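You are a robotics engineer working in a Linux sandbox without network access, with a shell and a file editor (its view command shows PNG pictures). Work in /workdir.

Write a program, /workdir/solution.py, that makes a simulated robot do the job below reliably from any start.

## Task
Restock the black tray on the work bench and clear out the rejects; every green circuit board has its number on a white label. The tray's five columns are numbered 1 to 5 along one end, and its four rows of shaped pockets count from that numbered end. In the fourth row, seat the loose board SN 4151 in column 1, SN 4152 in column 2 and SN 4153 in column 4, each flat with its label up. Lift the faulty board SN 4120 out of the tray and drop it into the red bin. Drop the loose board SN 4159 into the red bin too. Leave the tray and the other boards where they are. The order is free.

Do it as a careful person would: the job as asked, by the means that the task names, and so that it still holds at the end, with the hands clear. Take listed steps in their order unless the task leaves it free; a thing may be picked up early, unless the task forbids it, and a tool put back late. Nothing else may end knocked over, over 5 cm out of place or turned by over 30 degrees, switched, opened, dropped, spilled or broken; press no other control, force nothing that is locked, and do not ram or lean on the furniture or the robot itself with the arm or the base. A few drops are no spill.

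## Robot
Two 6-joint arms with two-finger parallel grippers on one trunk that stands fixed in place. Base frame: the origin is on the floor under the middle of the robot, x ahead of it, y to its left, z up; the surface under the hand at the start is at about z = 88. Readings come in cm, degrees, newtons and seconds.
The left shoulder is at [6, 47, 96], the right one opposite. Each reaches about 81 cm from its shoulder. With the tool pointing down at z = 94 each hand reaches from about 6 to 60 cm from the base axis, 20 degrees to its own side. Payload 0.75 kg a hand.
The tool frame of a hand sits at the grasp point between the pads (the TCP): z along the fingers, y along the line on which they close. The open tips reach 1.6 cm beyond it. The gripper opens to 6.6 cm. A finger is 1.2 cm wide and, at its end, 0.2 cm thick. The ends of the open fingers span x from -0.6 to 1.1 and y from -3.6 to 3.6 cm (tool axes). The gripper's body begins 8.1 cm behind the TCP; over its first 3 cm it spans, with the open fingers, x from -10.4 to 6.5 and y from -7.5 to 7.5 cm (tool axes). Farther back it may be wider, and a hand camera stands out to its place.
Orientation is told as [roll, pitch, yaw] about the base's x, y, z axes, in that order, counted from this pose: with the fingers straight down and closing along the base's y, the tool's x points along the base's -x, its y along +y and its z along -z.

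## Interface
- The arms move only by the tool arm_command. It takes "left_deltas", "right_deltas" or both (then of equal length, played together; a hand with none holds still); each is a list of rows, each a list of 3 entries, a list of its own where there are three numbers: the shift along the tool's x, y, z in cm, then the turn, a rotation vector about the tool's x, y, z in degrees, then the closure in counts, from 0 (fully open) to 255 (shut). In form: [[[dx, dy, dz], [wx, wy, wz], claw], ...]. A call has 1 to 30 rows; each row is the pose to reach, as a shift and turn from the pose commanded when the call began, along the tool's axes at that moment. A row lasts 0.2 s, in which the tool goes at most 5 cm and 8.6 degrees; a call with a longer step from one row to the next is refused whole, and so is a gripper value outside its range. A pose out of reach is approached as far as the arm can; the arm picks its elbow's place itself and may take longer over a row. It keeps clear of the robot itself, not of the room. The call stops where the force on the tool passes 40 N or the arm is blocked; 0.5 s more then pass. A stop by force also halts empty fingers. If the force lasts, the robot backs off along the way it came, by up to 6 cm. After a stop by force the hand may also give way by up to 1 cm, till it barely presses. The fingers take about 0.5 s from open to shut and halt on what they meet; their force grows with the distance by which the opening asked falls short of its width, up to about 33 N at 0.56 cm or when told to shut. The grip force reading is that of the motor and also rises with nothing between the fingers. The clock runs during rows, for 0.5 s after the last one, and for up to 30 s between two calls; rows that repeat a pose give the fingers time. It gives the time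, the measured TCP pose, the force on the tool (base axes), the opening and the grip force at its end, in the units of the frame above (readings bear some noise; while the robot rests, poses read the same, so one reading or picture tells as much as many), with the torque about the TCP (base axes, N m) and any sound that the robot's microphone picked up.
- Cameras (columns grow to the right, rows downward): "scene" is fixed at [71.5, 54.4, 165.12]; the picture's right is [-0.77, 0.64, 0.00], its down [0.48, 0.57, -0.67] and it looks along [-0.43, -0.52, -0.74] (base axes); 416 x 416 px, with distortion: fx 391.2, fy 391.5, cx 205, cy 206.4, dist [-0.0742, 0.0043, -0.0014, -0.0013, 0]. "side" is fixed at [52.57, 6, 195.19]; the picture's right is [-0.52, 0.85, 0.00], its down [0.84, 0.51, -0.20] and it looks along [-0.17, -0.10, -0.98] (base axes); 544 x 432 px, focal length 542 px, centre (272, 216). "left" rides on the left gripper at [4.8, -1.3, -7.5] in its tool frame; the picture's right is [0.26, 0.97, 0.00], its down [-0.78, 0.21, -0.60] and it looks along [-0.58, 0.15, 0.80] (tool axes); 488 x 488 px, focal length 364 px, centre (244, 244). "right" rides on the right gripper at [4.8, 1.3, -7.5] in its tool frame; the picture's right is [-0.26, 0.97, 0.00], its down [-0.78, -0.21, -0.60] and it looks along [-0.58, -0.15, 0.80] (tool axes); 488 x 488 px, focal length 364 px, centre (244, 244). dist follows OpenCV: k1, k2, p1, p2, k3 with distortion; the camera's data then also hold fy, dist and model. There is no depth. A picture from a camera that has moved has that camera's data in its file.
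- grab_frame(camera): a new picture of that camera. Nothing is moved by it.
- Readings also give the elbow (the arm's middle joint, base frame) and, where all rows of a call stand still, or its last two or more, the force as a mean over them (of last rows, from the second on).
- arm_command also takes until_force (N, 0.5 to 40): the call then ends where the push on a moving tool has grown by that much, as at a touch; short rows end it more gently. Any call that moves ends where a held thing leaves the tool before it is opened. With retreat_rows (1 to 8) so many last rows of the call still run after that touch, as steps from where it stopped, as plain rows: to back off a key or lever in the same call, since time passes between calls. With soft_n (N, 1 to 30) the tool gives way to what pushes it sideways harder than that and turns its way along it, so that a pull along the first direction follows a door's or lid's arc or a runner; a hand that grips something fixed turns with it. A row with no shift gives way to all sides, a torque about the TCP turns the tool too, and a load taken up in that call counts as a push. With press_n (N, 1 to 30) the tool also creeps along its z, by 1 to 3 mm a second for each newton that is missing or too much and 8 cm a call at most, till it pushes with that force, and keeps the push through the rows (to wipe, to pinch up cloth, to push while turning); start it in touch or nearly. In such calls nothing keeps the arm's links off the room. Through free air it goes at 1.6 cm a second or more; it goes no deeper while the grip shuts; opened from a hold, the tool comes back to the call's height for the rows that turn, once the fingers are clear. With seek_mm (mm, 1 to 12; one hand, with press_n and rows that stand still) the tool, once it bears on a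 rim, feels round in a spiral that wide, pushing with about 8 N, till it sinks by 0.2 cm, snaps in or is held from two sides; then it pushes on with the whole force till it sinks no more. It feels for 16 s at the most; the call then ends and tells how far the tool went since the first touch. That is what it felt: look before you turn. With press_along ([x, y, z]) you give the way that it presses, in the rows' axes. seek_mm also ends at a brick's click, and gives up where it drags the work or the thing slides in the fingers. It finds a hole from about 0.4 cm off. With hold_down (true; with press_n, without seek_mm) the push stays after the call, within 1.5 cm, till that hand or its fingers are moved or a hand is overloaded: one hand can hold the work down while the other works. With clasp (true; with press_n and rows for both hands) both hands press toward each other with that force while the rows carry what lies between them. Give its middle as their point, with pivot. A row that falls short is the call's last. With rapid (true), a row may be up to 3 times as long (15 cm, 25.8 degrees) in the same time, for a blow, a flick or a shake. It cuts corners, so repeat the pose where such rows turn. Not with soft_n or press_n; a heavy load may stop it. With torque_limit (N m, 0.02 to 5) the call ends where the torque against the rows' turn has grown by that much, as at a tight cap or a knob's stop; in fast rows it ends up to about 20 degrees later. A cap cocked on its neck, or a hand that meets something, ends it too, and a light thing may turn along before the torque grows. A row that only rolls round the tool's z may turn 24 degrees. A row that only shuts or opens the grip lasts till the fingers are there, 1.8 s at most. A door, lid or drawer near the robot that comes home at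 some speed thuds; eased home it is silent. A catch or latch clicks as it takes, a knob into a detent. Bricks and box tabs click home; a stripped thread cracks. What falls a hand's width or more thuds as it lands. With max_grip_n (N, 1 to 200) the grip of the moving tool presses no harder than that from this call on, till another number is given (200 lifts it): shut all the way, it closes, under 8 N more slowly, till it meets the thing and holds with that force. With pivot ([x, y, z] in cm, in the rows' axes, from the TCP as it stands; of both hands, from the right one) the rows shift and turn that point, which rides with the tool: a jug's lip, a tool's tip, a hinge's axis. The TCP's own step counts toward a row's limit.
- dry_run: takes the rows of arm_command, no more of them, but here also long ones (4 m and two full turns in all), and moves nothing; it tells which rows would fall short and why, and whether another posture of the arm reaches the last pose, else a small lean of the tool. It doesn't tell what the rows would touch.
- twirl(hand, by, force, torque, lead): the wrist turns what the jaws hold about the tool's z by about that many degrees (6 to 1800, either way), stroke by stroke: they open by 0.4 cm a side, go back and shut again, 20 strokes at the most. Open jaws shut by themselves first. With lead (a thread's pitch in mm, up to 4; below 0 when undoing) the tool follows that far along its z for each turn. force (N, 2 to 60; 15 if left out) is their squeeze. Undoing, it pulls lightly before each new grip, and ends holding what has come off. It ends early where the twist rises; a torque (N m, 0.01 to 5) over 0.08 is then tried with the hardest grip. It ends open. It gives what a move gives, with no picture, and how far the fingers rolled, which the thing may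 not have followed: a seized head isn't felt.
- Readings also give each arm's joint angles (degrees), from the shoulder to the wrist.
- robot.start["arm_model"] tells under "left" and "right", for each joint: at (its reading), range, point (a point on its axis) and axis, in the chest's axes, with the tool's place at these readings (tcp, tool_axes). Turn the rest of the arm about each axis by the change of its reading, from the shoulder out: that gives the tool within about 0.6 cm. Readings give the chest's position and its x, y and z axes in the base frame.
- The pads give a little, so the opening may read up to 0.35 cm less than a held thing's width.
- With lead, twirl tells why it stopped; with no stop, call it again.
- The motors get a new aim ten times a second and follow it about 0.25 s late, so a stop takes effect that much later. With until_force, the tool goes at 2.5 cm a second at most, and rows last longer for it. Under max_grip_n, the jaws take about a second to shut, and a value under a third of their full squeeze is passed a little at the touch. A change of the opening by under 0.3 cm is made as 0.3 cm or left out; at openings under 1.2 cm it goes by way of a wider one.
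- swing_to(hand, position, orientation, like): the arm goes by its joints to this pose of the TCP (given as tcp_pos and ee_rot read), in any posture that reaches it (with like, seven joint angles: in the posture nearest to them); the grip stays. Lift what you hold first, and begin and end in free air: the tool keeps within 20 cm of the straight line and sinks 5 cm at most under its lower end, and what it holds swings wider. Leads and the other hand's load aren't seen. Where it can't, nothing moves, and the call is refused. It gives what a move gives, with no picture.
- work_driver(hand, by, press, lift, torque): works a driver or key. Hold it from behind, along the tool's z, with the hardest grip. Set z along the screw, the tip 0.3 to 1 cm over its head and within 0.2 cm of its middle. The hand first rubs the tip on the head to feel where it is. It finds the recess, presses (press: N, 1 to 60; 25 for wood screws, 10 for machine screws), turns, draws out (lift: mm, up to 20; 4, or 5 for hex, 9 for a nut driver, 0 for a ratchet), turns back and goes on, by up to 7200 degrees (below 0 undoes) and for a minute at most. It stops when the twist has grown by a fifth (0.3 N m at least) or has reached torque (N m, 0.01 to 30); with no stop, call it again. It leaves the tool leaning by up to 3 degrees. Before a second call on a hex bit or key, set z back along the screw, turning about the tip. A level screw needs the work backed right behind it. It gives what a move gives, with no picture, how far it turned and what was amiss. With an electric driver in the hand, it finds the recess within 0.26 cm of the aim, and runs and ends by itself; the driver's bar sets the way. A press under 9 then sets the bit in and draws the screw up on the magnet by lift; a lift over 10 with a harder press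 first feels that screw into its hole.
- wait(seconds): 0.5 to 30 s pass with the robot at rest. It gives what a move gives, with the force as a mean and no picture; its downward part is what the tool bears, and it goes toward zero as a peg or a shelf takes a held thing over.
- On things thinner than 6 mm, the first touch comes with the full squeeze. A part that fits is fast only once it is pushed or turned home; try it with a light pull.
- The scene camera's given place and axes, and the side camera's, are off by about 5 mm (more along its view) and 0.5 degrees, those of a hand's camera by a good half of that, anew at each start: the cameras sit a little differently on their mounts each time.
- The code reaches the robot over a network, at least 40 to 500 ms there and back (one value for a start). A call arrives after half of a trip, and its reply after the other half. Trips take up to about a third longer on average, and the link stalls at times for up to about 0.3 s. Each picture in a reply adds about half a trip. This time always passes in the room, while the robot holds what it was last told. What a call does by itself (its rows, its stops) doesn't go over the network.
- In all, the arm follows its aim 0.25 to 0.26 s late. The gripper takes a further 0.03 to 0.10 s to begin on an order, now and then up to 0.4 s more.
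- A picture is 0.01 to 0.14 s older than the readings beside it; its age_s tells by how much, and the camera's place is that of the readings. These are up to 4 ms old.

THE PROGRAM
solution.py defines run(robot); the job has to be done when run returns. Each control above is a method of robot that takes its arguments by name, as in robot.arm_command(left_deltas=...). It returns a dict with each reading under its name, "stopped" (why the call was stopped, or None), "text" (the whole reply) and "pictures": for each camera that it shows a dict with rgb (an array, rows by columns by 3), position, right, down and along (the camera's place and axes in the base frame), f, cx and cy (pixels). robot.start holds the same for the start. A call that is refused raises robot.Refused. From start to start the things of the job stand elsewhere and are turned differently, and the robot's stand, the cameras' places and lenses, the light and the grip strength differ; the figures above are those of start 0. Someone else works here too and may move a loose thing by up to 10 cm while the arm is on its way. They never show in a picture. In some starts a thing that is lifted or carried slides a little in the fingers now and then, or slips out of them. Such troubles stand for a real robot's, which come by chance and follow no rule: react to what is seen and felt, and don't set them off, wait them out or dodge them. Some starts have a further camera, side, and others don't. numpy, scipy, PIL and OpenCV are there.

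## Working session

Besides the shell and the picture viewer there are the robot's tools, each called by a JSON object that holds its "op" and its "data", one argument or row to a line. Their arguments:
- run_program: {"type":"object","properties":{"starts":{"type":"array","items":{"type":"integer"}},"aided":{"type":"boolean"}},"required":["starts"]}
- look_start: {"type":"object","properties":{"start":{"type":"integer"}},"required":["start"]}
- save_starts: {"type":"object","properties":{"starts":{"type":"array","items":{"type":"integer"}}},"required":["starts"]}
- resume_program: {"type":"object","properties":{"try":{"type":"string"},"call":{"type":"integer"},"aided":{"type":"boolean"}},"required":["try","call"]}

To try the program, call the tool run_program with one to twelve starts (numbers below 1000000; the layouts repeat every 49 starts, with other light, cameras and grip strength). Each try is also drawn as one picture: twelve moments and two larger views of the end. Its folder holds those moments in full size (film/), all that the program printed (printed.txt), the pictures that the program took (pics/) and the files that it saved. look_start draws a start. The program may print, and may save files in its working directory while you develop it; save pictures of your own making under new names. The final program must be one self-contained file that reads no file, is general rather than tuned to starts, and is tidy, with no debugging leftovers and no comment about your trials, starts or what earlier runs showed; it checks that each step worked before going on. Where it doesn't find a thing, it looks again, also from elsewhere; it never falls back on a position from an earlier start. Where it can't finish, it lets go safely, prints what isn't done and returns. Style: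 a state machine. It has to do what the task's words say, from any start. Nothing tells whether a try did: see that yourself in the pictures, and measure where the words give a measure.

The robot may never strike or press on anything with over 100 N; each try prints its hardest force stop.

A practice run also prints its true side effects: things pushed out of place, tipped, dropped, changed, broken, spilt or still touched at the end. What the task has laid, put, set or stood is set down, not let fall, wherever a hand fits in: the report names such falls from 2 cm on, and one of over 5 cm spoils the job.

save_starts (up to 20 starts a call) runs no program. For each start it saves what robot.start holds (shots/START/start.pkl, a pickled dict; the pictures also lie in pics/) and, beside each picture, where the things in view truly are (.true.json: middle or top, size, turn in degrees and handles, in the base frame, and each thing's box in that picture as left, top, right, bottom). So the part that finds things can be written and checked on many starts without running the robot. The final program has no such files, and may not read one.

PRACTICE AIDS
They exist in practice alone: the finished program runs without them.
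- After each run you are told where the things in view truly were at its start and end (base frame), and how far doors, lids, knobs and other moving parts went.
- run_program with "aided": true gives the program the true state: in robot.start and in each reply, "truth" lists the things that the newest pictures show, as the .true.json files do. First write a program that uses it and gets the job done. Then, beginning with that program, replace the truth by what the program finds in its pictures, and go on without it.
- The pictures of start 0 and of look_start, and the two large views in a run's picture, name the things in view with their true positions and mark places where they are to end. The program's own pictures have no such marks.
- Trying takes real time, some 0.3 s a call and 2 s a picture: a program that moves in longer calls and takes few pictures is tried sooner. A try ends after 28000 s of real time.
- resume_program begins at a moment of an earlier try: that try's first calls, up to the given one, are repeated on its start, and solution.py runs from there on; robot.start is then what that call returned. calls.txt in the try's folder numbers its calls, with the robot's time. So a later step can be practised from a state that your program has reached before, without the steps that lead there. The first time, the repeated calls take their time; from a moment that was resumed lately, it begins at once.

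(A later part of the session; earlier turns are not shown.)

```bash
cd /workdir && cat src/28_label.py src/30_board.py src/40_tray.py src/45_bin.py
```

```text
# ---------------------------------------------------------------- the label

SIX = [(9.2, 11.4), (8, 13.1), (6.1, 13.5), (3.3, 12.2), (2, 7), (2.9, 2), (5.9, 0.6), (8.6, 1.7), (9.6, 4.6), (8.6, 7.3),
       (6.1, 8.3), (3.4, 7.4), (2.1, 5.3)]
DIGIT_STROKES = [      # in a cell 11.4 wide; the digits are 14.1 high
    [(5.7, 0.6), (2.8, 2), (1.7, 7), (2.8, 12.1), (5.7, 13.5), (8.6, 12.1), (9.7, 7), (8.6, 2), (5.7, 0.6)],
    [(2.3, 10.9), (6.05, 13.5), (6.05, 0.7), (2.2, 0.7), (9.8, 0.7)],
    [(2.1, 10.6), (3.2, 12.7), (5.7, 13.5), (8.2, 12.7), (9.2, 10.3), (8.2, 7.7), (3.5, 3.6), (1.9, 0.7), (9.7, 0.7)],
    [(2, 10.8), (3.1, 12.8), (5.7, 13.5), (8.2, 12.7), (9.2, 10.5), (8, 8.2), (4.9, 7.2), (8.4, 6.3), (9.6, 3.9), (8.4, 1.4),
     (5.7, 0.6), (2.9, 1.4), (1.7, 3.3)],
    [(7.9, 0.6), (7.9, 13.5), (1.2, 3.9), (10.2, 3.9)],
    [(9, 13.3), (2.9, 13.3), (2.3, 7), (4, 8.1), (6, 8.4), (8.6, 7.3), (9.6, 4.6), (8.5, 1.7), (5.6, 0.6), (3, 1.2), (1.8, 2.8)],
    SIX,
    [(1.7, 13.3), (9.6, 13.3), (6.3, 7.5), (4.9, 3.4), (4.6, 0.6)],
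    [(5.7, 7.3), (3.1, 8.3), (2.2, 10.6), (3.2, 12.8), (5.7, 13.5), (8.2, 12.8), (9.2, 10.6), (8.3, 8.3), (5.7, 7.3), (2.8, 6.3),
     (1.8, 3.9), (2.8, 1.4), (5.7, 0.6), (8.6, 1.4), (9.6, 3.9), (8.6, 6.3), (5.7, 7.3)],
    [(11.4 - x, 14.1 - y) for x, y in SIX]]
LABEL_GRID = Grid(3.25, 3.925, 0.5, 2.025, 40)
DIGIT_PITCH = 13       # samples of that grid


def digit_pictures(sigma):
    pictures = []
    for stroke in DIGIT_STROKES:
        paper = np.full((170, 194), 255, np.uint8)
        cv2.polylines(paper, [np.int32([(40 + 10 * x, 156 - 10 * y) for x, y in stroke])], False, 0, 16)
        small = cv2.resize(paper.astype(np.float32), (22, 19), interpolation=cv2.INTER_AREA)
        pictures.append(blur(small, sigma)[:, 5:17].copy())
    return pictures


DIGITS = [digit_pictures(sigma) for sigma in (0.9, 1.3, 1.8)]


def read_label(view, T):
    """Evidence for the ten digits in each of the four places of a label; T is the board's pose (camera frame)."""
    worth = min((28 - np.linalg.norm(apply(T, (3.6, 1.2, 0))) * 364 / view.K[0, 0]) / 8, 1.5)
    if worth <= 0 or view.rectify(view.clear, T, LABEL_GRID, cv2.INTER_NEAREST).min() == 0:
        return np.zeros((4, 10))
    label = view.rectify(view.rgb, T, LABEL_GRID, cv2.INTER_CUBIC).mean(axis=2)
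    readings = []
    for digits in DIGITS:
        match = np.stack([cv2.matchTemplate(label, digit, cv2.TM_CCOEFF_NORMED) for digit in digits])
        shifts = match.shape[2] - 3 * DIGIT_PITCH
        places = np.stack([match[:, :, k * DIGIT_PITCH:k * DIGIT_PITCH + shifts] for k in range(4)])
        total = places.max(axis=1).mean(axis=0)
        row, shift = np.unravel_index(total.argmax(), total.shape)
        readings.append(places[:, :, row, max(shift - 1, 0):shift + 2].max(axis=2))
    scores = max(readings, key=lambda reading: reading.max(axis=1).mean())
    return -np.log(1.02 - scores) * worth * (scores.max(axis=1).min() > 0.68)


def number_from(evidence):
    """The number that the evidence shows, or None while a digit is in doubt."""
    second, best = np.sort(evidence, axis=1)[:, -2:].T
    return int(evidence.argmax(axis=1) @ [1000, 100, 10, 1]) if (best - second).min() > 0.4 else None

# ---------------------------------------------------------------- the circuit board
# Board frame: origin in the middle of the top face, x from the connector to the label, z up.

BOARD_OUTLINE = np.array([(-4.6, -2.9), (4.6, -2.9), (4.6, 2.9), (-1.4, 2.9), (-1.4, 1.0), (-4.6, 1.0)])
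BOARD_THICKNESS = 0.16
BOARD_BOX = box_corners(-4.6, 4.6, -2.9, 2.9, -BOARD_THICKNESS, 1.2)
CONNECTOR = (-4.27, -2.56, -2.7, 0.87, 0, 1.2)
TALL_PARTS = [CONNECTOR, (-2.56, -1.95, -2.4, 0.5, 0, 0.7), (1.3, 2.3, -2.4, -1.4, 0, 1.0), (2.9, 3.9, -2.2, -1.2, 0, 1.0)]
LOW_PARTS = [(-0.85, -0.35, -2.05, -0.85, 0, 0.25), (-1.35, -0.6, -0.3, 0.25, 0, 0.3), (-0.92, -0.05, 1.42, 2.52, 0, 0.35),
             (0.65, 1.72, -0.25, 0.8, 0, 0.15), (0.92, 1.52, 1.47, 2.28, 0, 0.35), (1.98, 2.88, 1.76, 2.23, 0, 0.35),
             (2.43, 2.82, -0.82, -0.05, 0, 0.2)]
FACE_GRID = Grid(-5.1, 5.1, -3.4, 3.4, 15)
COARSE = [(5.0, 24, 4, 12), (2.5, 14, 3, 10)]     # stages of alignment: blur, window, stride, rounds
FINE = [(1.3, 8, 2, 8), (0.6, 5, 1, 8)]

Sighting = namedtuple('Sighting', 'pose match share')


class BoardFinder:
    """Finds boards in a picture by laying the picture of a board's top face over it."""

    def __init__(self):
        face = cv2.imdecode(np.frombuffer(base64.b64decode(BOARD_FACE), np.uint8), cv2.IMREAD_COLOR)
        self.face = features(face[..., ::-1].astype(np.float32))
        body = np.zeros(self.face.shape[:2], np.uint8)
        cv2.fillPoly(body, [np.round(FACE_GRID.pixels(BOARD_OUTLINE) * 16).astype(np.int32)], 1, shift=4)
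        self.body = cv2.erode(body, np.ones((3, 3), np.uint8))
        self.kernels = [(yaw, self.kernel(yaw)) for yaw in range(0, 360, 15)]

    def kernel(self, yaw):
        """Matched filter for a turned board, at 3 samples a cm; a perfect match gives about 1."""
        grid = Grid(-6.5, 6.5, -6.5, 6.5, 3)
        H = np.linalg.inv(FACE_GRID.to_plane) @ flat(0, 0, 0, -yaw)[:3, :3] @ grid.to_plane
        face, body = (cv2.warpPerspective(blur(a, 3), H, grid.size, flags=cv2.INTER_LINEAR | cv2.WARP_INVERSE_MAP)
                      for a in (self.face, self.body.astype(np.float32)))
        around = cv2.dilate(body, np.ones((5, 5)))
        dark = (face[..., 0] - (face[..., 0] * body).sum() / body.sum()) * (body > 0.9)
        dark -= dark.sum() * body / body.sum()
        green = (face[..., 1] - 0.8 * (face[..., 1] * around).sum() / around.sum()) * around
        return cv2.merge([0.5 * dark / (dark ** 2).sum(), 0.5 * green / (green * face[..., 1]).sum()])

    def usable(self, view, T, fine):
        """Per channel, the samples of the face that this picture shows undisturbed."""
        eye = inv(T)[:3, 3]
        seen = view.rectify(view.clear, T, FACE_GRID, cv2.INTER_NEAREST)
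        level = np.ones_like(seen)
        for part in TALL_PARTS + LOW_PARTS if fine else TALL_PARTS[2:]:
            c = box_corners(*part)
            fill_hull(level, FACE_GRID.pixels(c + (c - eye) * c[:, 2:] / (eye[2] - c[:, 2:])), 0)
        if fine:
            inner = seen * cv2.erode(level, np.ones((2, 2), np.uint8)) * self.body
            return cv2.merge([inner, inner]).astype(np.float32)
        return cv2.merge([seen * level * self.body * (FACE_GRID.x > -2.0).astype(np.uint8), seen * level]).astype(np.float32)

    @staticmethod
    def contrast(image, mask, sigma, window, stride):
        """Band-passed copy of an image with the same contrast everywhere; only masked samples count."""
        def shrink(a):
            return blur(a, sigma)[::stride, ::stride]

        def mean(a):
            return blur(a * weight, window / stride) / (blur(weight, window / stride) + 1e-4)
        weight = shrink(mask)
        band = shrink(image * mask) / (weight + 1e-4)
        band -= mean(band)
        return band / np.sqrt(mean(band ** 2) + np.float32([0.03, 0.006]) ** 2), weight

    def align(self, view, T, stages, prior=None):
        """Refines a board's pose T (camera frame). Gives the pose, the match (-1 to 1) and the share in view.

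        `prior` is a pose and six weights that hold the result near it."""
        match = share = 0.0
        for sigma, window, stride, rounds in stages:
            eye = inv(T)[:3, 3]
            if T[2, 3] < 4 or eye[2] < max(2.5, 0.2 * np.linalg.norm(eye)):
                return T, -1.0, 0.0
            fine = stride == 1
            mask = self.usable(view, T, fine)
            share = float((view.rectify(view.clear, T, FACE_GRID, cv2.INTER_NEAREST) * self.body).sum() / self.body.sum())
            if share < 0.12:
                return T, -1.0, share
            coarseness = FACE_GRID.per_cm * T[2, 3] / view.K[0, 0]
            source = blur(view.features, 0.4 / coarseness)
            model, weight = self.contrast(self.face, mask, math.hypot(sigma, 0.6 * coarseness), window, stride)
            use = weight > 0.6
            x, y = FACE_GRID.x[::stride, ::stride, None], FACE_GRID.y[::stride, ::stride, None]
            for _ in range(rounds):
                seen, _ = self.contrast(view.rectify(source, T, FACE_GRID), mask, sigma, window, stride)
                error = (model - seen) * use
                trust = use * np.float32([1, 0.3 if fine else 1]) / (1 + (blur(error ** 2, 1.5 + 2 / stride) / 0.6) ** 2)
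                gx, gy = np.gradient((model + seen) * (0.5 * FACE_GRID.per_cm / stride), axis=(0, 1))
                eye = inv(T)[:3, 3]
                gz = (gx * (x - eye[0]) + gy * (y - eye[1])) / eye[2]
                J = np.stack([gx, gy, gz, gz * y, -gz * x, gy * x - gx * y], -1)[use]
                weighted = J * trust[use][:, None]
                A, b = weighted.T @ J + np.diag([1, 1, 1, 30, 30, 30]), weighted.T @ error[use]
                if prior is not None:
                    off = inv(T) @ prior[0]
                    A += np.diag(prior[1])
                    b += prior[1] * np.r_[off[:3, 3], np.radians(turn_vector(off))]
                step = np.linalg.solve(A, b)
                step /= max(1, np.abs(step[:3]).max() / 1.0, np.abs(step[3:]).max() / 0.15)
                T = T @ twist(step)
                if np.abs(step[:3]).max() + 4 * np.abs(step[3:]).max() < 0.004 * stride ** 2:
                    break
            channel = use & np.array([True, not fine])
            a, b = model[channel], seen[channel]
            match = float(a @ b / (np.linalg.norm(a) * np.linalg.norm(b) + 1e-6))
        return T, match, share

    def measure(self, view, T, prior=None):
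        """The board near the pose T (camera frame) as a Sighting, or None."""
        T, match, _ = self.align(view, T, COARSE, prior)
        if match < 0.45:
            return None
        return self.refine(view, T, prior)

    def refine(self, view, T, prior=None):
        T, match, share = self.align(view, T, FINE, prior)
        return Sighting(T, match, share) if match > 0.55 else None

    def guesses(self, view, z, reach=48):
        """Likely poses (base frame) of boards that lie about level at the height z, the best first."""
        x, y = view.camera[:2, 3]
        grid = Grid(x - reach, x + reach, y - reach, y + reach, 3)
        T = inv(view.camera) @ flat(0, 0, z, 0)
        ahead = (T[2, 0] * grid.x + T[2, 1] * grid.y + T[2, 3]) > 5
        seen = view.rectify(view.clear, T, grid, cv2.INTER_NEAREST) * ahead
        top = view.rectify(blur(view.features, 40 / (view.camera[2, 3] - z)), T, grid)
        green = top[..., 1] * seen
        dark = (top[..., 0] - blur(top[..., 0] * seen, 5) / (blur(seen.astype(np.float32), 5) + 1e-3)) * seen
        best, best_yaw = np.zeros(seen.shape, np.float32), np.zeros(seen.shape)
        for yaw, kernel in self.kernels:
            score = cv2.filter2D(green, -1, kernel[..., 1]) + cv2.filter2D(dark * (blur(green, 3) > 0.015), -1, kernel[..., 0])
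            best_yaw[score > best] = yaw
            best = np.maximum(best, score)
        peaks = np.argwhere((best == cv2.dilate(best, np.ones((9, 9)))) & (best > 0.12) & (blur(green, 4) > 0.015))
        peaks = sorted(map(tuple, peaks), key=lambda at: -best[at])[:24]
        return [flat(grid.x[at], grid.y[at], z, best_yaw[at]) for at in peaks]

    def search(self, view, heights):
        """All boards in a picture, as Sightings."""
        found = []
        for z in heights:
            for guess in self.guesses(view, z):
                if any(np.linalg.norm(view.pixels(s.pose[:3, 3]) - view.pixels((inv(view.camera) @ guess)[:3, 3]))
                       < 2.5 * view.K[0, 0] / s.pose[2, 3] for s in found):
                    continue
                for yaw in (0, 180, 25, -25):
                    sighting = self.measure(view, inv(view.camera) @ guess @ flat(0, 0, 0, yaw))
                    if sighting:
                        if all(gap(sighting.pose, s.pose)[0] > 2.5 for s in found):
                            found.append(sighting)
                        break
        return found


# ---------------------------------------------------------------- the tray
# Tray frame: origin in the middle of the insert's top, x toward the numbered end, y toward column 5.

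POCKETS = [(row, column) for row in range(1, 5) for column in range(1, 6)]
INSERT_HEIGHT = 4.35
SEAT_DEPTH = 1.09
TRAY_OUTER, TRAY_INNER, TRAY_RIM = (29.0, 21.0), (27.3, 19.3), 3.2
POCKET_OUTLINE = [[(-4.9, -2.6), (-4.9, -2.0)], [(-4.95, -1.87), (-5.25, -1.77), (-5.5, -1.4), (-5.55, -1.0), (-5.5, -0.6),
                  (-5.25, -0.23), (-4.95, -0.13)], [(-4.9, 0.0), (-4.9, 0.7)], [(-4.35, 1.24), (-1.8, 1.24)],
                  [(-1.68, 1.35), (-1.68, 2.6)], [(-1.1, 3.15), (4.35, 3.15)], [(4.9, 2.6), (4.9, -2.6)],
                  [(4.35, -3.15), (-4.35, -3.15)]]


def pocket_middle(row, column):
    return np.array([16.2 - 11.2 * (row - 1), 7.35 * (column - 3), 0])


def seat(row, column):
    """Pose of a seated board in the tray's frame."""
    return pose(None, pocket_middle(row, column) - (0, 0, SEAT_DEPTH))


def pocket_edges(cells):
    """Points and tangents on the rims of these pockets."""
    points, tangents = [], []
    for line in POCKET_OUTLINE:
        line = np.c_[line, np.zeros(len(line))]
        for a, b in zip(line, line[1:]):
            n = max(1, round(np.linalg.norm(b - a) / 0.35))
            points += [a + (k + 0.5) / n * (b - a) for k in range(n)]
            tangents += [(a - b) / np.linalg.norm(b - a)] * n
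    return np.vstack([points + pocket_middle(*cell) for cell in cells]), np.vstack([tangents] * len(cells))


def spread(point, shift, angle):
    """Covariance of a pose that is uncertain by `shift` cm and `angle` degrees about this point of its frame."""
    lever = np.eye(6)
    lever[:3, 3:] = np.cross(np.eye(3), point)
    return lever @ np.diag([shift ** 2] * 3 + [math.radians(angle) ** 2] * 3) @ lever.T


def fit_pockets(view, T, cells, reaches, covariance):
    """Fits pocket rims, starting from the tray's pose T (camera frame) with this covariance.

    Gives the pose, for each pocket the number of points looked for and found, and the new covariance."""
    points, tangents = pocket_edges(cells)

    def shown(T):
        P = apply(T, points)
        at = view.pixels(P)
        ok = (P[:, 2] > 3) & view.inside(at, 6) & (np.linalg.norm(P, axis=1) < min(60, 2.6 * inv(T)[2, 3]))
        ok[ok] = view.clear[at[ok, 1].astype(int), at[ok, 0].astype(int)] > 0
        return ok
    image = view.features[..., 0] - 12 * np.maximum(view.features[..., 1] - 0.02, 0)
    prior = np.linalg.inv(covariance)
    T, looked, found, information = fit_edges(view, image, T, points, tangents, reaches, (T, prior), shown)
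    return T, *(a.reshape(len(cells), -1).sum(axis=1) for a in (looked, found)), np.linalg.inv(prior + information / 4)


def find_tray(view, sightings):
    """The tray's pose (camera frame), from a board in one of its pockets and the extent of the pockets' lattice."""
    cells = [(row, column) for row in range(-3, 6) for column in range(-4, 7)]
    for sighting in sorted(sightings, key=lambda s: s.pose[2, 3] / s.share):
        T = sighting.pose @ inv(seat(1, 1))
        for span, reaches in ((0, (5, 3)), (1, (7, 4)), (2, (7, 4)), (5, (5, 3))):
            near = [cell for cell in cells if max(abs(cell[0] - 1), abs(cell[1] - 1)) <= span]
            T, looked, found, _ = fit_pockets(view, T, near, reaches, spread(pocket_middle(1, 1), 0.5, 1))
            if found[near.index((1, 1))] < max(20, 0.5 * looked[near.index((1, 1))]):
                break
        else:
            support = dict(zip(cells, found - 0.35 * looked))
            scores = sorted(((sum(support[r - row + 1, c - column + 1] for r, c in POCKETS), row, column)
                             for row, column in POCKETS), reverse=True)
            if scores[0][0] > 100 and scores[0][0] - scores[1][0] > 25:
                return T @ seat(1, 1) @ inv(seat(*scores[0][1:]))
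    return None

# ---------------------------------------------------------------- the bin
# Bin frame: origin in the middle of its foot, x along its long side.

BIN_SIZE, BIN_HEIGHT, BIN_WALL = (8.0, 5.75), 6.0, 0.6
BIN_BOX = box_corners(-BIN_SIZE[0], BIN_SIZE[0], -BIN_SIZE[1], BIN_SIZE[1], 0, BIN_HEIGHT)


def red_on_level(view, grid, z):
    """What a picture shows of a level plane, and which of that is red."""
    r, g, b = cv2.split(blur(view.rgb, 1))
    T = inv(view.camera) @ flat(0, 0, z, 0)
    seen = view.rectify(view.clear, T, grid, cv2.INTER_NEAREST) * (T[2, 0] * grid.x + T[2, 1] * grid.y + T[2, 3] > 3)
    return seen, seen * view.rectify((r - np.maximum(g, b) > 0.2 * (r + 30)).astype(np.uint8), T, grid, cv2.INTER_NEAREST)


def red_patch(views, z):
    """The middle of the largest red patch in these pictures, if it is large enough to be part of the bin."""
    x, y = views[-1].camera[:2, 3]
    grid = Grid(x - 45, x + 45, y - 45, y + 45, 2)
    red = np.max([red_on_level(view, grid, z)[1] for view in views], axis=0)
    _, labels = cv2.connectedComponents(cv2.dilate(red, np.ones((7, 7), np.uint8)))
    patch = (labels == np.bincount(labels[red > 0], minlength=1).argmax()) & (red > 0)
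    return (grid.x[patch].mean(), grid.y[patch].mean()) if patch.sum() > 30 * grid.per_cm ** 2 else None


def find_bin(views, bench, expected=None):
    """The pose (base frame) of the red bin and whether the pictures leave no doubt about it; None without a bin.

    An expected pose is kept if the pictures agree with it."""
    rim = bench + BIN_HEIGHT
    middle = red_patch(views, rim)
    if middle is None:
        return None
    grid = Grid(middle[0] - 17, middle[0] + 17, middle[1] - 17, middle[1] + 17, 4)
    layers = [(view.camera[:3, 3], *red_on_level(view, grid, rim)) for view in views]

    def mismatch(place):
        """The area that is red outside the bin's outline, or not red just inside it."""
        P = apply(flat(place[0], place[1], bench, place[2]), BIN_BOX)
        count = 0
        for eye, seen, red in layers:
            outline = np.zeros_like(red)
            fill_hull(outline, grid.pixels(eye + (P - eye) * (eye[2] - rim) / (eye[2] - P[:, 2:])), 1)
            border = outline - cv2.erode(outline, np.ones((13, 13), np.uint8))
            count += cv2.countNonZero(red & (1 - outline) | border & (seen - red))
        return count / grid.per_cm ** 2

    steps = np.vstack([np.zeros(3), np.diag([1, 1, 8]), -np.diag([1, 1, 8])])

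    def climb(place):
        for size in (1, 0.5, 0.25, 0.12):
            for _ in range(10):
                step = min(size * steps, key=lambda step: mismatch(place + step))
                place = place + step
                if not step.any():
                    break
        return place

    places = [climb(np.array([*middle, yaw])) for yaw in range(0, 180, 30)]
    best = min(places, key=mismatch)
    red_area = sum(red.sum() for _, _, red in layers) / grid.per_cm ** 2
    if expected is not None and mismatch((*expected[:2, 3], yaw_of(expected))) < min(mismatch(best) + 6, 0.15 * red_area):
        return expected, True
    rivals = [best + step for step in steps[1:]]
    rivals += [p for p in places if np.linalg.norm(p[:2] - best[:2]) > 1.2 or abs(wrap(2 * (p[2] - best[2]))) > 20]
    sure = mismatch(best) < 0.12 * red_area and min(map(mismatch, rivals)) > mismatch(best) + 4
    return flat(best[0], best[1], bench, best[2]), sure
```

```bash
cd /workdir && cat src/50_arm.py src/60_scene.py
```

```text
# ---------------------------------------------------------------- an arm

JOINTS = [0, 1, 3, 4, 5, 6]
SLACK = np.array([0.2, 0.9, 0.3, 0.2, 0.2, 0.2])           # how far friction makes a joint trail its command
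JITTER = np.array([0.12, 0.25, 0.2, 0.15, 0.15, 0.15])     # how unevenly it follows a small step
ERROR_WEIGHTS = np.array([1, 1, 0.7, 2.5, 2.5, 4.5])       # per cm of shift and per radian of turn
REACH, FULL_REACH = 58.8, 60.0                             # from the shoulder to the wrist: as planned, and at most
CRUISE = BENCH + 9.5                                       # nothing that travels is lower than this
ROW_SHIFT, ROW_TURN = 2.2, 5.0


class Arm:
    """Moves one arm. Joint angles are as read; poses are true ones, with the joints' offsets allowed for."""

    def __init__(self, robot, name):
        self.robot, self.name, self.side = robot, name, 1 if name == 'left' else -1
        start, model = robot.start, robot.start['arm_model'][name]
        chest = pose(rotation_of(start['chest axes']), start['chest position'])
        axes = np.array(model['axis'])[JOINTS] @ chest[:3, :3].T
        self.axes = axes / np.linalg.norm(axes, axis=1, keepdims=True)
        self.points = apply(chest, np.array(model['point'])[JOINTS])
        self.zero = np.array(model['at'])[JOINTS]
        self.zero_pose = chest @ pose(rotation_of(model['tool_axes']), model['tcp'])
        self.limits = np.array(model['range'])[JOINTS] + (4, -4)
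        self.shoulder = self.points[1]
        self.offsets, self.slack = np.zeros(6), np.zeros(6)
        self.mount = MOUNTS[name]
        self.claw = round(255 * (1 - min(start[name + '_opening'] / FULL_OPENING, 1)))
        self.load = None        # pose of the held board in the tool frame
        self.read(start)

    def read(self, reply):
        """Takes in a reply; the finely read TCP makes up for the rounding of the joint angles."""
        joints = np.array(reply[self.name + '_joint angles'])[JOINTS]
        T, J = self.chain(joints)
        self.joints = joints + J[:3].T @ np.linalg.solve(J[:3] @ J[:3].T + 0.02 * np.eye(3),
                                                         reply[self.name + '_tcp_pos'] - T[:3, 3])
        self.opening = reply[self.name + '_opening']

    # -- kinematics

    def chain(self, angles):
        """The tool's pose, and its shift and turn (radians) for a degree of each joint."""
        T, axes, points = np.eye(4), np.zeros((6, 3)), np.zeros((6, 3))
        for k, (axis, point) in enumerate(zip(self.axes, self.points)):
            axes[k], points[k] = T[:3, :3] @ axis, apply(T, point)
            R = turn(axis * (angles[k] - self.zero[k]))
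            T = T @ pose(R, point - R @ point)
        T = T @ self.zero_pose
        return T, np.radians(np.c_[np.cross(axes, T[:3, 3] - points), axes].T)

    def tool_at(self, joints):
        return self.chain(joints + self.offsets)[0]

    @property
    def tool(self):
        return self.tool_at(self.joints)

    def solve(self, goal, joints=None):
        """Joint angles for a pose, nearest to the given ones if any; None where the joints can't get there."""
        fresh = joints is None
        if fresh:
            now, wanted = (apply(T, WRIST) - self.shoulder for T in (self.zero_pose, goal))
            swing = wrap(math.degrees(math.atan2(wanted[1], wanted[0]) - math.atan2(now[1], now[0])))
            joints = np.array([self.zero[0] + swing * self.axes[0, 2], 15, 70, 0, 95, 0])
            T, J = self.chain(joints)
            joints[5] = yaw_of(inv(T) @ goal) * np.sign(J[3:, 5] @ T[:3, 2])
        for _ in range(30):
            T, J = self.chain(joints + self.offsets)
            error = np.r_[goal[:3, 3] - T[:3, 3], np.radians(turn_vector(goal[:3, :3] @ T[:3, :3].T))]
            step = np.linalg.lstsq(J, error, rcond=1e-6)[0]
            joints = joints + step / max(1, np.abs(step).max() / 15)
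            if np.abs(step).max() < 0.02:
                joints = wrap(joints) if fresh else joints
                margin = 0 if fresh else 3.5
                return joints if np.all((joints > self.limits[:, 0] - margin) & (joints < self.limits[:, 1] + margin)) else None
        return None

    def solve_about(self, goal):
        """Like solve, but with a small turn about the fingers where the last joint is at its end."""
        solutions = (self.solve(goal @ flat(0, 0, 0, yaw)) for yaw in (0, 5, -5, 10, -10))
        return next((joints for joints in solutions if joints is not None), None)

    def stretch(self, T):
        return np.linalg.norm(apply(T, WRIST) - self.shoulder)

    def within_reach(self, T, reach=REACH):
        """The pose, leant about the TCP as far as needed to bring the wrist within reach."""
        for _ in range(25):
            excess = self.stretch(T) - reach
            if excess < 0.01:
                break
            axis = np.cross(T[:3, 2], apply(T, WRIST) - self.shoulder)
            T = pose(turn(axis / np.linalg.norm(axis) * min(2.8 * excess, 5)) @ T[:3, :3], T[:3, 3])
        return T

    def aloft(self, T):
        """The pose, raised until the hand and its load are above everything on the bench."""
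        points = hand_points(self.opening)
        if self.load is not None:
            points = np.vstack([points, apply(self.load, BOARD_BOX)])
        for _ in range(3):
            T = self.within_reach(T)
            T = raised(T, max(0, CRUISE - apply(T, points)[:, 2].min()))
        return self.within_reach(T)

    # -- motion

    def command(self, rows):
        try:
            reply = self.robot.arm_command(**{self.name + '_deltas': rows})
        except self.robot.Refused as refusal:
            raise Setback(f'the {self.name} arm refused a move: {refusal}')
        self.read(reply)
        if reply['stopped']:
            self.slack = np.zeros(6)
            raise Setback(f'the {self.name} arm was stopped: {reply["stopped"]}')

    def play(self, path):
        """One call through these joint angles, each joint commanded ahead by its slack."""
        origin = inv(self.chain(self.joints + self.slack)[0])
        poses, slack = [np.eye(4)], self.slack
        for before, joints in zip([self.joints, *path], path):
            slack = np.clip(slack + 15 * (joints - before), -SLACK, SLACK)
            last, T = poses[-1], origin @ self.chain(joints + slack)[0]
            count = math.ceil(max(np.divide(gap(last, T), (4.5, 8))) + 1e-9)
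            poses += [between(last, T, (k + 1) / count) for k in range(count)]
        self.command([[T[:3, 3].tolist(), turn_vector(T).tolist(), self.claw] for T in poses[1:] + poses[-1:] * 2])
        self.slack = path[-1] + slack - self.joints
        if gap(self.tool, self.tool_at(path[-1]))[0] > 2.5:
            raise Setback(f'the {self.name} arm fell short')
        self.slack = np.clip(self.slack, -SLACK, SLACK)

    def follow(self, path, pace=1.0):
        """Goes through these joint angles, easing in and out."""
        if any(joints is None for joints in path):
            raise Setback(f'the way is out of the {self.name} arm\'s reach')
        path = np.array([self.joints, *path])
        poses = [self.tool_at(joints) for joints in path]
        lengths = np.cumsum([0] + [max(np.divide(gap(A, B), (ROW_SHIFT, ROW_TURN))) / pace + 1e-6
                                   for A, B in zip(poses, poses[1:])])
        if lengths[-1] < 0.1:
            return
        parts = math.ceil(lengths[-1] / 15)
        for part in range(parts):
            u = np.linspace(0, 1, math.ceil(1.5 * lengths[-1] / parts) + 2)[1:]
            at = (part + u * u * (3 - 2 * u)) * lengths[-1] / parts
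            self.play(np.array([np.interp(at, lengths, column) for column in path.T]).T)

    def move(self, goal, pace=1.0):
        """Goes straight to a pose."""
        start, path = self.tool, [self.joints]
        count = math.ceil(max(np.divide(gap(start, goal), (1.5, 4))) + 1e-9)
        for k in range(count):
            if path[-1] is not None:
                path.append(self.solve(self.within_reach(between(start, goal, (k + 1) / count), FULL_REACH), path[-1]))
        self.follow(path[1:], pace)

    def rise(self):
        self.move(self.aloft(self.tool), 0.6)

    def travel(self, goal):
        """Goes straight up, across above everything on the bench, and to the pose above `goal`."""
        goal = self.aloft(goal)
        last = self.solve_about(goal)
        if last is None:
            raise Setback(f'the place is out of the {self.name} arm\'s reach')
        self.rise()
        start, path = self.tool[:3, 3], []
        for share in np.linspace(0, 1, 21)[1:]:
            joints = self.joints + share * (last - self.joints)
            path.append(self.solve(self.aloft(pose(self.tool_at(joints)[:3, :3], start + share * (goal[:3, 3] - start))), joints))
        self.follow(path)

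    def miss(self, goal, focus):
        """The weighted error from the goal at the point `focus` of the tool, and how each joint changes it."""
        T, J = self.chain(self.joints + self.offsets)
        J[:3] += np.cross(J[3:].T, T[:3, :3] @ focus).T
        error = np.r_[apply(goal, focus) - apply(T, focus), np.radians(turn_vector(goal[:3, :3] @ T[:3, :3].T))]
        return error * ERROR_WEIGHTS, J * ERROR_WEIGHTS[:, None]

    def nudge(self, goal, focus):
        """One small step toward the goal, with only those joints whose move gains more than its jitter costs."""
        error, J = self.miss(goal, focus)
        best, least = None, error @ error
        for chosen in map(np.array, itertools.product((False, True), repeat=6)):
            if chosen.any():
                step = np.zeros(6)
                step[chosen] = np.linalg.lstsq(J[:, chosen], error, rcond=None)[0]
                noise = chosen * (JITTER + 0.15 * np.abs(np.sign(step) * SLACK - self.slack))
                cost = np.sum((error - J @ step) ** 2) + np.sum((J * noise) ** 2)
                if cost < least and np.abs(step).max() < 6:
                    best, least = step, cost
        if best is not None:
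            rows = math.ceil(np.linalg.norm(error) / 0.25)
            self.play([self.joints + best * (k + 1) / rows for k in range(rows)])
        return best is not None

    def settle(self, goal, focus, tolerance):
        """Goes straight to a pose nearby and corrects what friction leaves."""
        goal = self.within_reach(goal, FULL_REACH)
        if np.linalg.norm(self.miss(goal, focus)[0]) > 1.3:
            self.move(goal, 0.5)
        for _ in range(6):
            if np.linalg.norm(self.miss(goal, focus)[0]) < tolerance or not self.nudge(goal, focus):
                break

    def set_opening(self, width):
        claw = round(255 * (1 - width / FULL_OPENING))
        if claw != self.claw:
            self.claw = claw
            self.command([[[0, 0, 0], [0, 0, 0], claw]] * 4)

# ---------------------------------------------------------------- what is known about the bench

class Fix(namedtuple('Fix', 'arm joints seen')):
    """A pose as a hand's camera saw it. In the base frame it follows the arm's latest calibration."""

    @property
    def camera(self):
        return self.arm.tool_at(self.joints) @ self.arm.mount

    @property
    def pose(self):
        return self.camera @ self.seen


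class Board:
    def __init__(self):
        self.fix, self.evidence, self.visits = None, np.zeros((4, 10)), 0

    @property
    def pose(self):
        return self.fix.pose

    @property
    def number(self):
        return number_from(self.evidence)

    def note(self, arm, view, T):
        self.fix = Fix(arm, arm.joints, T)
        self.evidence += read_label(view, T)


class Scene:
    """Takes the pictures and keeps track of the tray, the bin and the boards."""

    def __init__(self, robot, arms):
        self.robot, self.arms, self.finder = robot, arms, BoardFinder()
        self.bench, self.boards = BENCH, []
        self.bin, self.bin_sure = None, False
        self.tray_fix = self.tray_covariance = None
        self.tray_seen = False                              # in the latest picture
        self.tray_fixes, self.bench_fixes = [], []          # what the calibration rests on
        self.open_views = {arm: [] for arm in arms}         # kept until the camera's place on the hand is known

    @property
    def tray(self):
        return self.tray_fix.pose

    def look(self, arm):
        """A new picture of this hand's camera. It updates the held board and the tray."""
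        view = View(self.robot.grab_frame(camera=arm.name)['pictures'][arm.name])
        if arm in self.open_views and arm.opening > FULL_OPENING - 0.08:
            self.open_views[arm] = self.open_views[arm][-9:] + [view]
            mount = fit_mount(self.open_views[arm], arm.mount)
            if mount is not None:
                arm.mount = mount
                del self.open_views[arm]
        view.camera = arm.tool @ arm.mount
        hide_fingers(view, arm.mount, arm.opening)
        if arm.load is not None:
            self.follow_load(arm, view)
        self.tray_seen = self.tray_fix is not None and self.follow_tray(arm, view)
        return view

    def follow_load(self, arm, view):
        expected = inv(arm.mount) @ arm.load
        sighting = self.finder.refine(view, expected)
        if sighting is None or sighting.match < 0.8:
            sighting = self.finder.measure(view, expected)
        if sighting is None or arm.opening < 0.8 or box_distance(apply(inv(arm.mount @ sighting.pose), [TIP]), *CONNECTOR) > 0.5:
            raise Setback('the board is not in the fingers as it should be')
        arm.load = arm.mount @ sighting.pose
        outline = np.vstack([np.c_[BOARD_OUTLINE, np.full(6, z)] for z in (0, -BOARD_THICKNESS)])
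        hidden = np.zeros_like(view.clear)
        for points in [outline[[0, 1, 4, 5, 6, 7, 10, 11]], outline[[1, 2, 3, 4, 7, 8, 9, 10]]] + [box_corners(*part) for part in TALL_PARTS]:
            fill_hull(hidden, view.pixels(apply(sighting.pose, points)), 1)
        view.clear[cv2.dilate(hidden, np.ones((9, 9), np.uint8)) > 0] = 0

    def follow_tray(self, arm, view):
        """Refines the tray's pose from the pocket rims in view; tells whether that worked."""
        T = inv(view.camera) @ self.tray
        eye = inv(T)[:3, 3]
        shift, angle = gap(self.tray_fix.camera, view.camera) if self.tray_fix.arm is arm else (100, 100)
        doubt = min(0.01 + 0.008 * shift + 0.003 * angle, 0.6)
        covariance = self.tray_covariance + spread(eye * (1, 1, 0), doubt, 1.5 * doubt)
        for reaches, extra in (((4, 3), 0), ((9, 5, 3), 0.2), ((18, 10, 5, 3), 0.6)):
            if extra or doubt < 0.06:
                fitted, looked, found, posterior = fit_pockets(view, T, POCKETS, reaches, covariance + spread(eye * (1, 1, 0), extra, extra))
                if looked.sum() < 12:
                    break
                if found.sum() > max(0.65 * looked.sum(), 10 + 100 * extra):
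                    self.tray_fix, self.tray_covariance = Fix(arm, arm.joints, fitted), posterior
                    return True
        return False

    def search(self, view):
        return self.finder.search(view, (self.bench + BOARD_THICKNESS, self.bench + INSERT_HEIGHT - 0.5))

    def search_tray(self, arm, view, sightings):
        """Finds the tray without any expectation of where it is."""
        T = find_tray(view, sightings)
        if T is not None:
            self.tray_fix, self.tray_covariance = Fix(arm, arm.joints, T), spread(inv(T)[:3, 3] * (1, 1, 0), 0.3, 0.5)
            self.tray_seen = self.follow_tray(arm, view)

    def spot_bin(self, views):
        """Updates the bin; tells whether these pictures show it beyond doubt."""
        found = find_bin(views, self.bench, self.bin if self.bin_sure else None)
        if found:
            self.bin, self.bin_sure = found
        return bool(found) and self.bin_sure

    def scan(self, arm, view):
        """Takes in all that a picture shows."""
        sightings = self.search(view)
        if not self.tray_seen:
            self.search_tray(arm, view, sightings)
        if not self.bin_sure:
            self.spot_bin([view])
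        for sighting in sightings:
            if np.linalg.norm(sighting.pose[:3, 3]) < 48:
                T = view.camera @ sighting.pose
                board = next((b for b in self.boards if np.all(np.less(gap(b.pose, T), (3, 25)))), None)
                if board is None:
                    board = Board()
                    self.boards.append(board)
                board.note(arm, view, sighting.pose)

    def watch(self, arm, view, board):
        """Measures a board where it is expected; tells whether it is there."""
        expected = inv(view.camera) @ board.pose
        sightings = [self.finder.refine(view, expected)]
        if sightings[0] is None or sightings[0].match < 0.8:
            sightings.append(self.finder.measure(view, expected))
        best = max(filter(None, sightings), key=lambda s: s.match, default=None)
        if best is None or best.match < 0.65 or gap(best.pose, expected)[0] > 3:
            return False
        board.note(arm, view, best.pose)
        return True

    def calibrate(self):
        """Finds the joints' offsets that make all sightings agree on one tray and on a level bench."""
        anchor = self.tray_fixes[-1].pose

        def residuals(x):
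            self.arms[0].offsets, self.arms[1].offsets, self.bench = x[:6], x[6:12], BENCH + x[12]
            tray = anchor @ twist(x[13:])
            errors = [x[:12] / 2.5, [x[12] / 0.4, (tray[2, 3] - self.bench - INSERT_HEIGHT) / 0.15], tray[2, :2] / 0.006]
            for fix in self.tray_fixes:
                T, point = fix.pose, inv(fix.seen)[:3, 3] * (1, 1, 0)
                errors += [(apply(T, point) - apply(tray, point)) / 0.15, turn_vector(inv(tray) @ T) / 0.25]
            for fix in self.bench_fixes:
                T = fix.pose
                errors += [[(T[2, 3] - self.bench - BOARD_THICKNESS) / 0.25], T[2, :2] / 0.015]
            return np.concatenate(errors)
        start = np.r_[self.arms[0].offsets, self.arms[1].offsets, self.bench - BENCH, np.zeros(6)]
        return residuals(least_squares(residuals, start, loss='soft_l1', f_scale=2, x_scale='jac', max_nfev=20, ftol=1e-4).x)

    # -- where things are

    def pocket_of(self, board, leeway=1.5):
        """The pocket in or on which this board lies, or None."""
        at = apply(inv(self.tray), board.pose[:3, 3])
        return next((p for p in POCKETS if np.linalg.norm((at - pocket_middle(*p))[:2]) < leeway), None)

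    def seated(self, board, pocket):
        """Whether the board lies flat on the supports of this pocket."""
        corners = apply(inv(self.tray @ seat(*pocket)) @ board.pose, np.c_[BOARD_OUTLINE, np.zeros(6)])
        return np.abs(corners[:, :2] - BOARD_OUTLINE).max() < 0.8 and np.abs(corners[:, 2]).max() < 0.45

    def in_bin(self, board):
        return self.bin is not None and np.all(np.abs(apply(inv(self.bin), board.pose[:3, 3])[:2]) < BIN_SIZE)

    def clearance(self, points):
        """The least distance of these points from the walls of the tray and of the bin."""
        rims = [(self.tray, TRAY_OUTER, TRAY_INNER, TRAY_RIM)]
        if self.bin is not None:
            rims.append((self.bin, BIN_SIZE, np.subtract(BIN_SIZE, BIN_WALL), BIN_HEIGHT))
        least = np.inf
        for T, (x, y), (inner_x, inner_y), top in rims:
            local = apply(inv(T), points)
            local[:, :2] = np.abs(local[:, :2])
            least = min(least, box_distance(local, inner_x, x, -y, y, -50, top), box_distance(local, -x, x, inner_y, y, -50, top))
        return least
```

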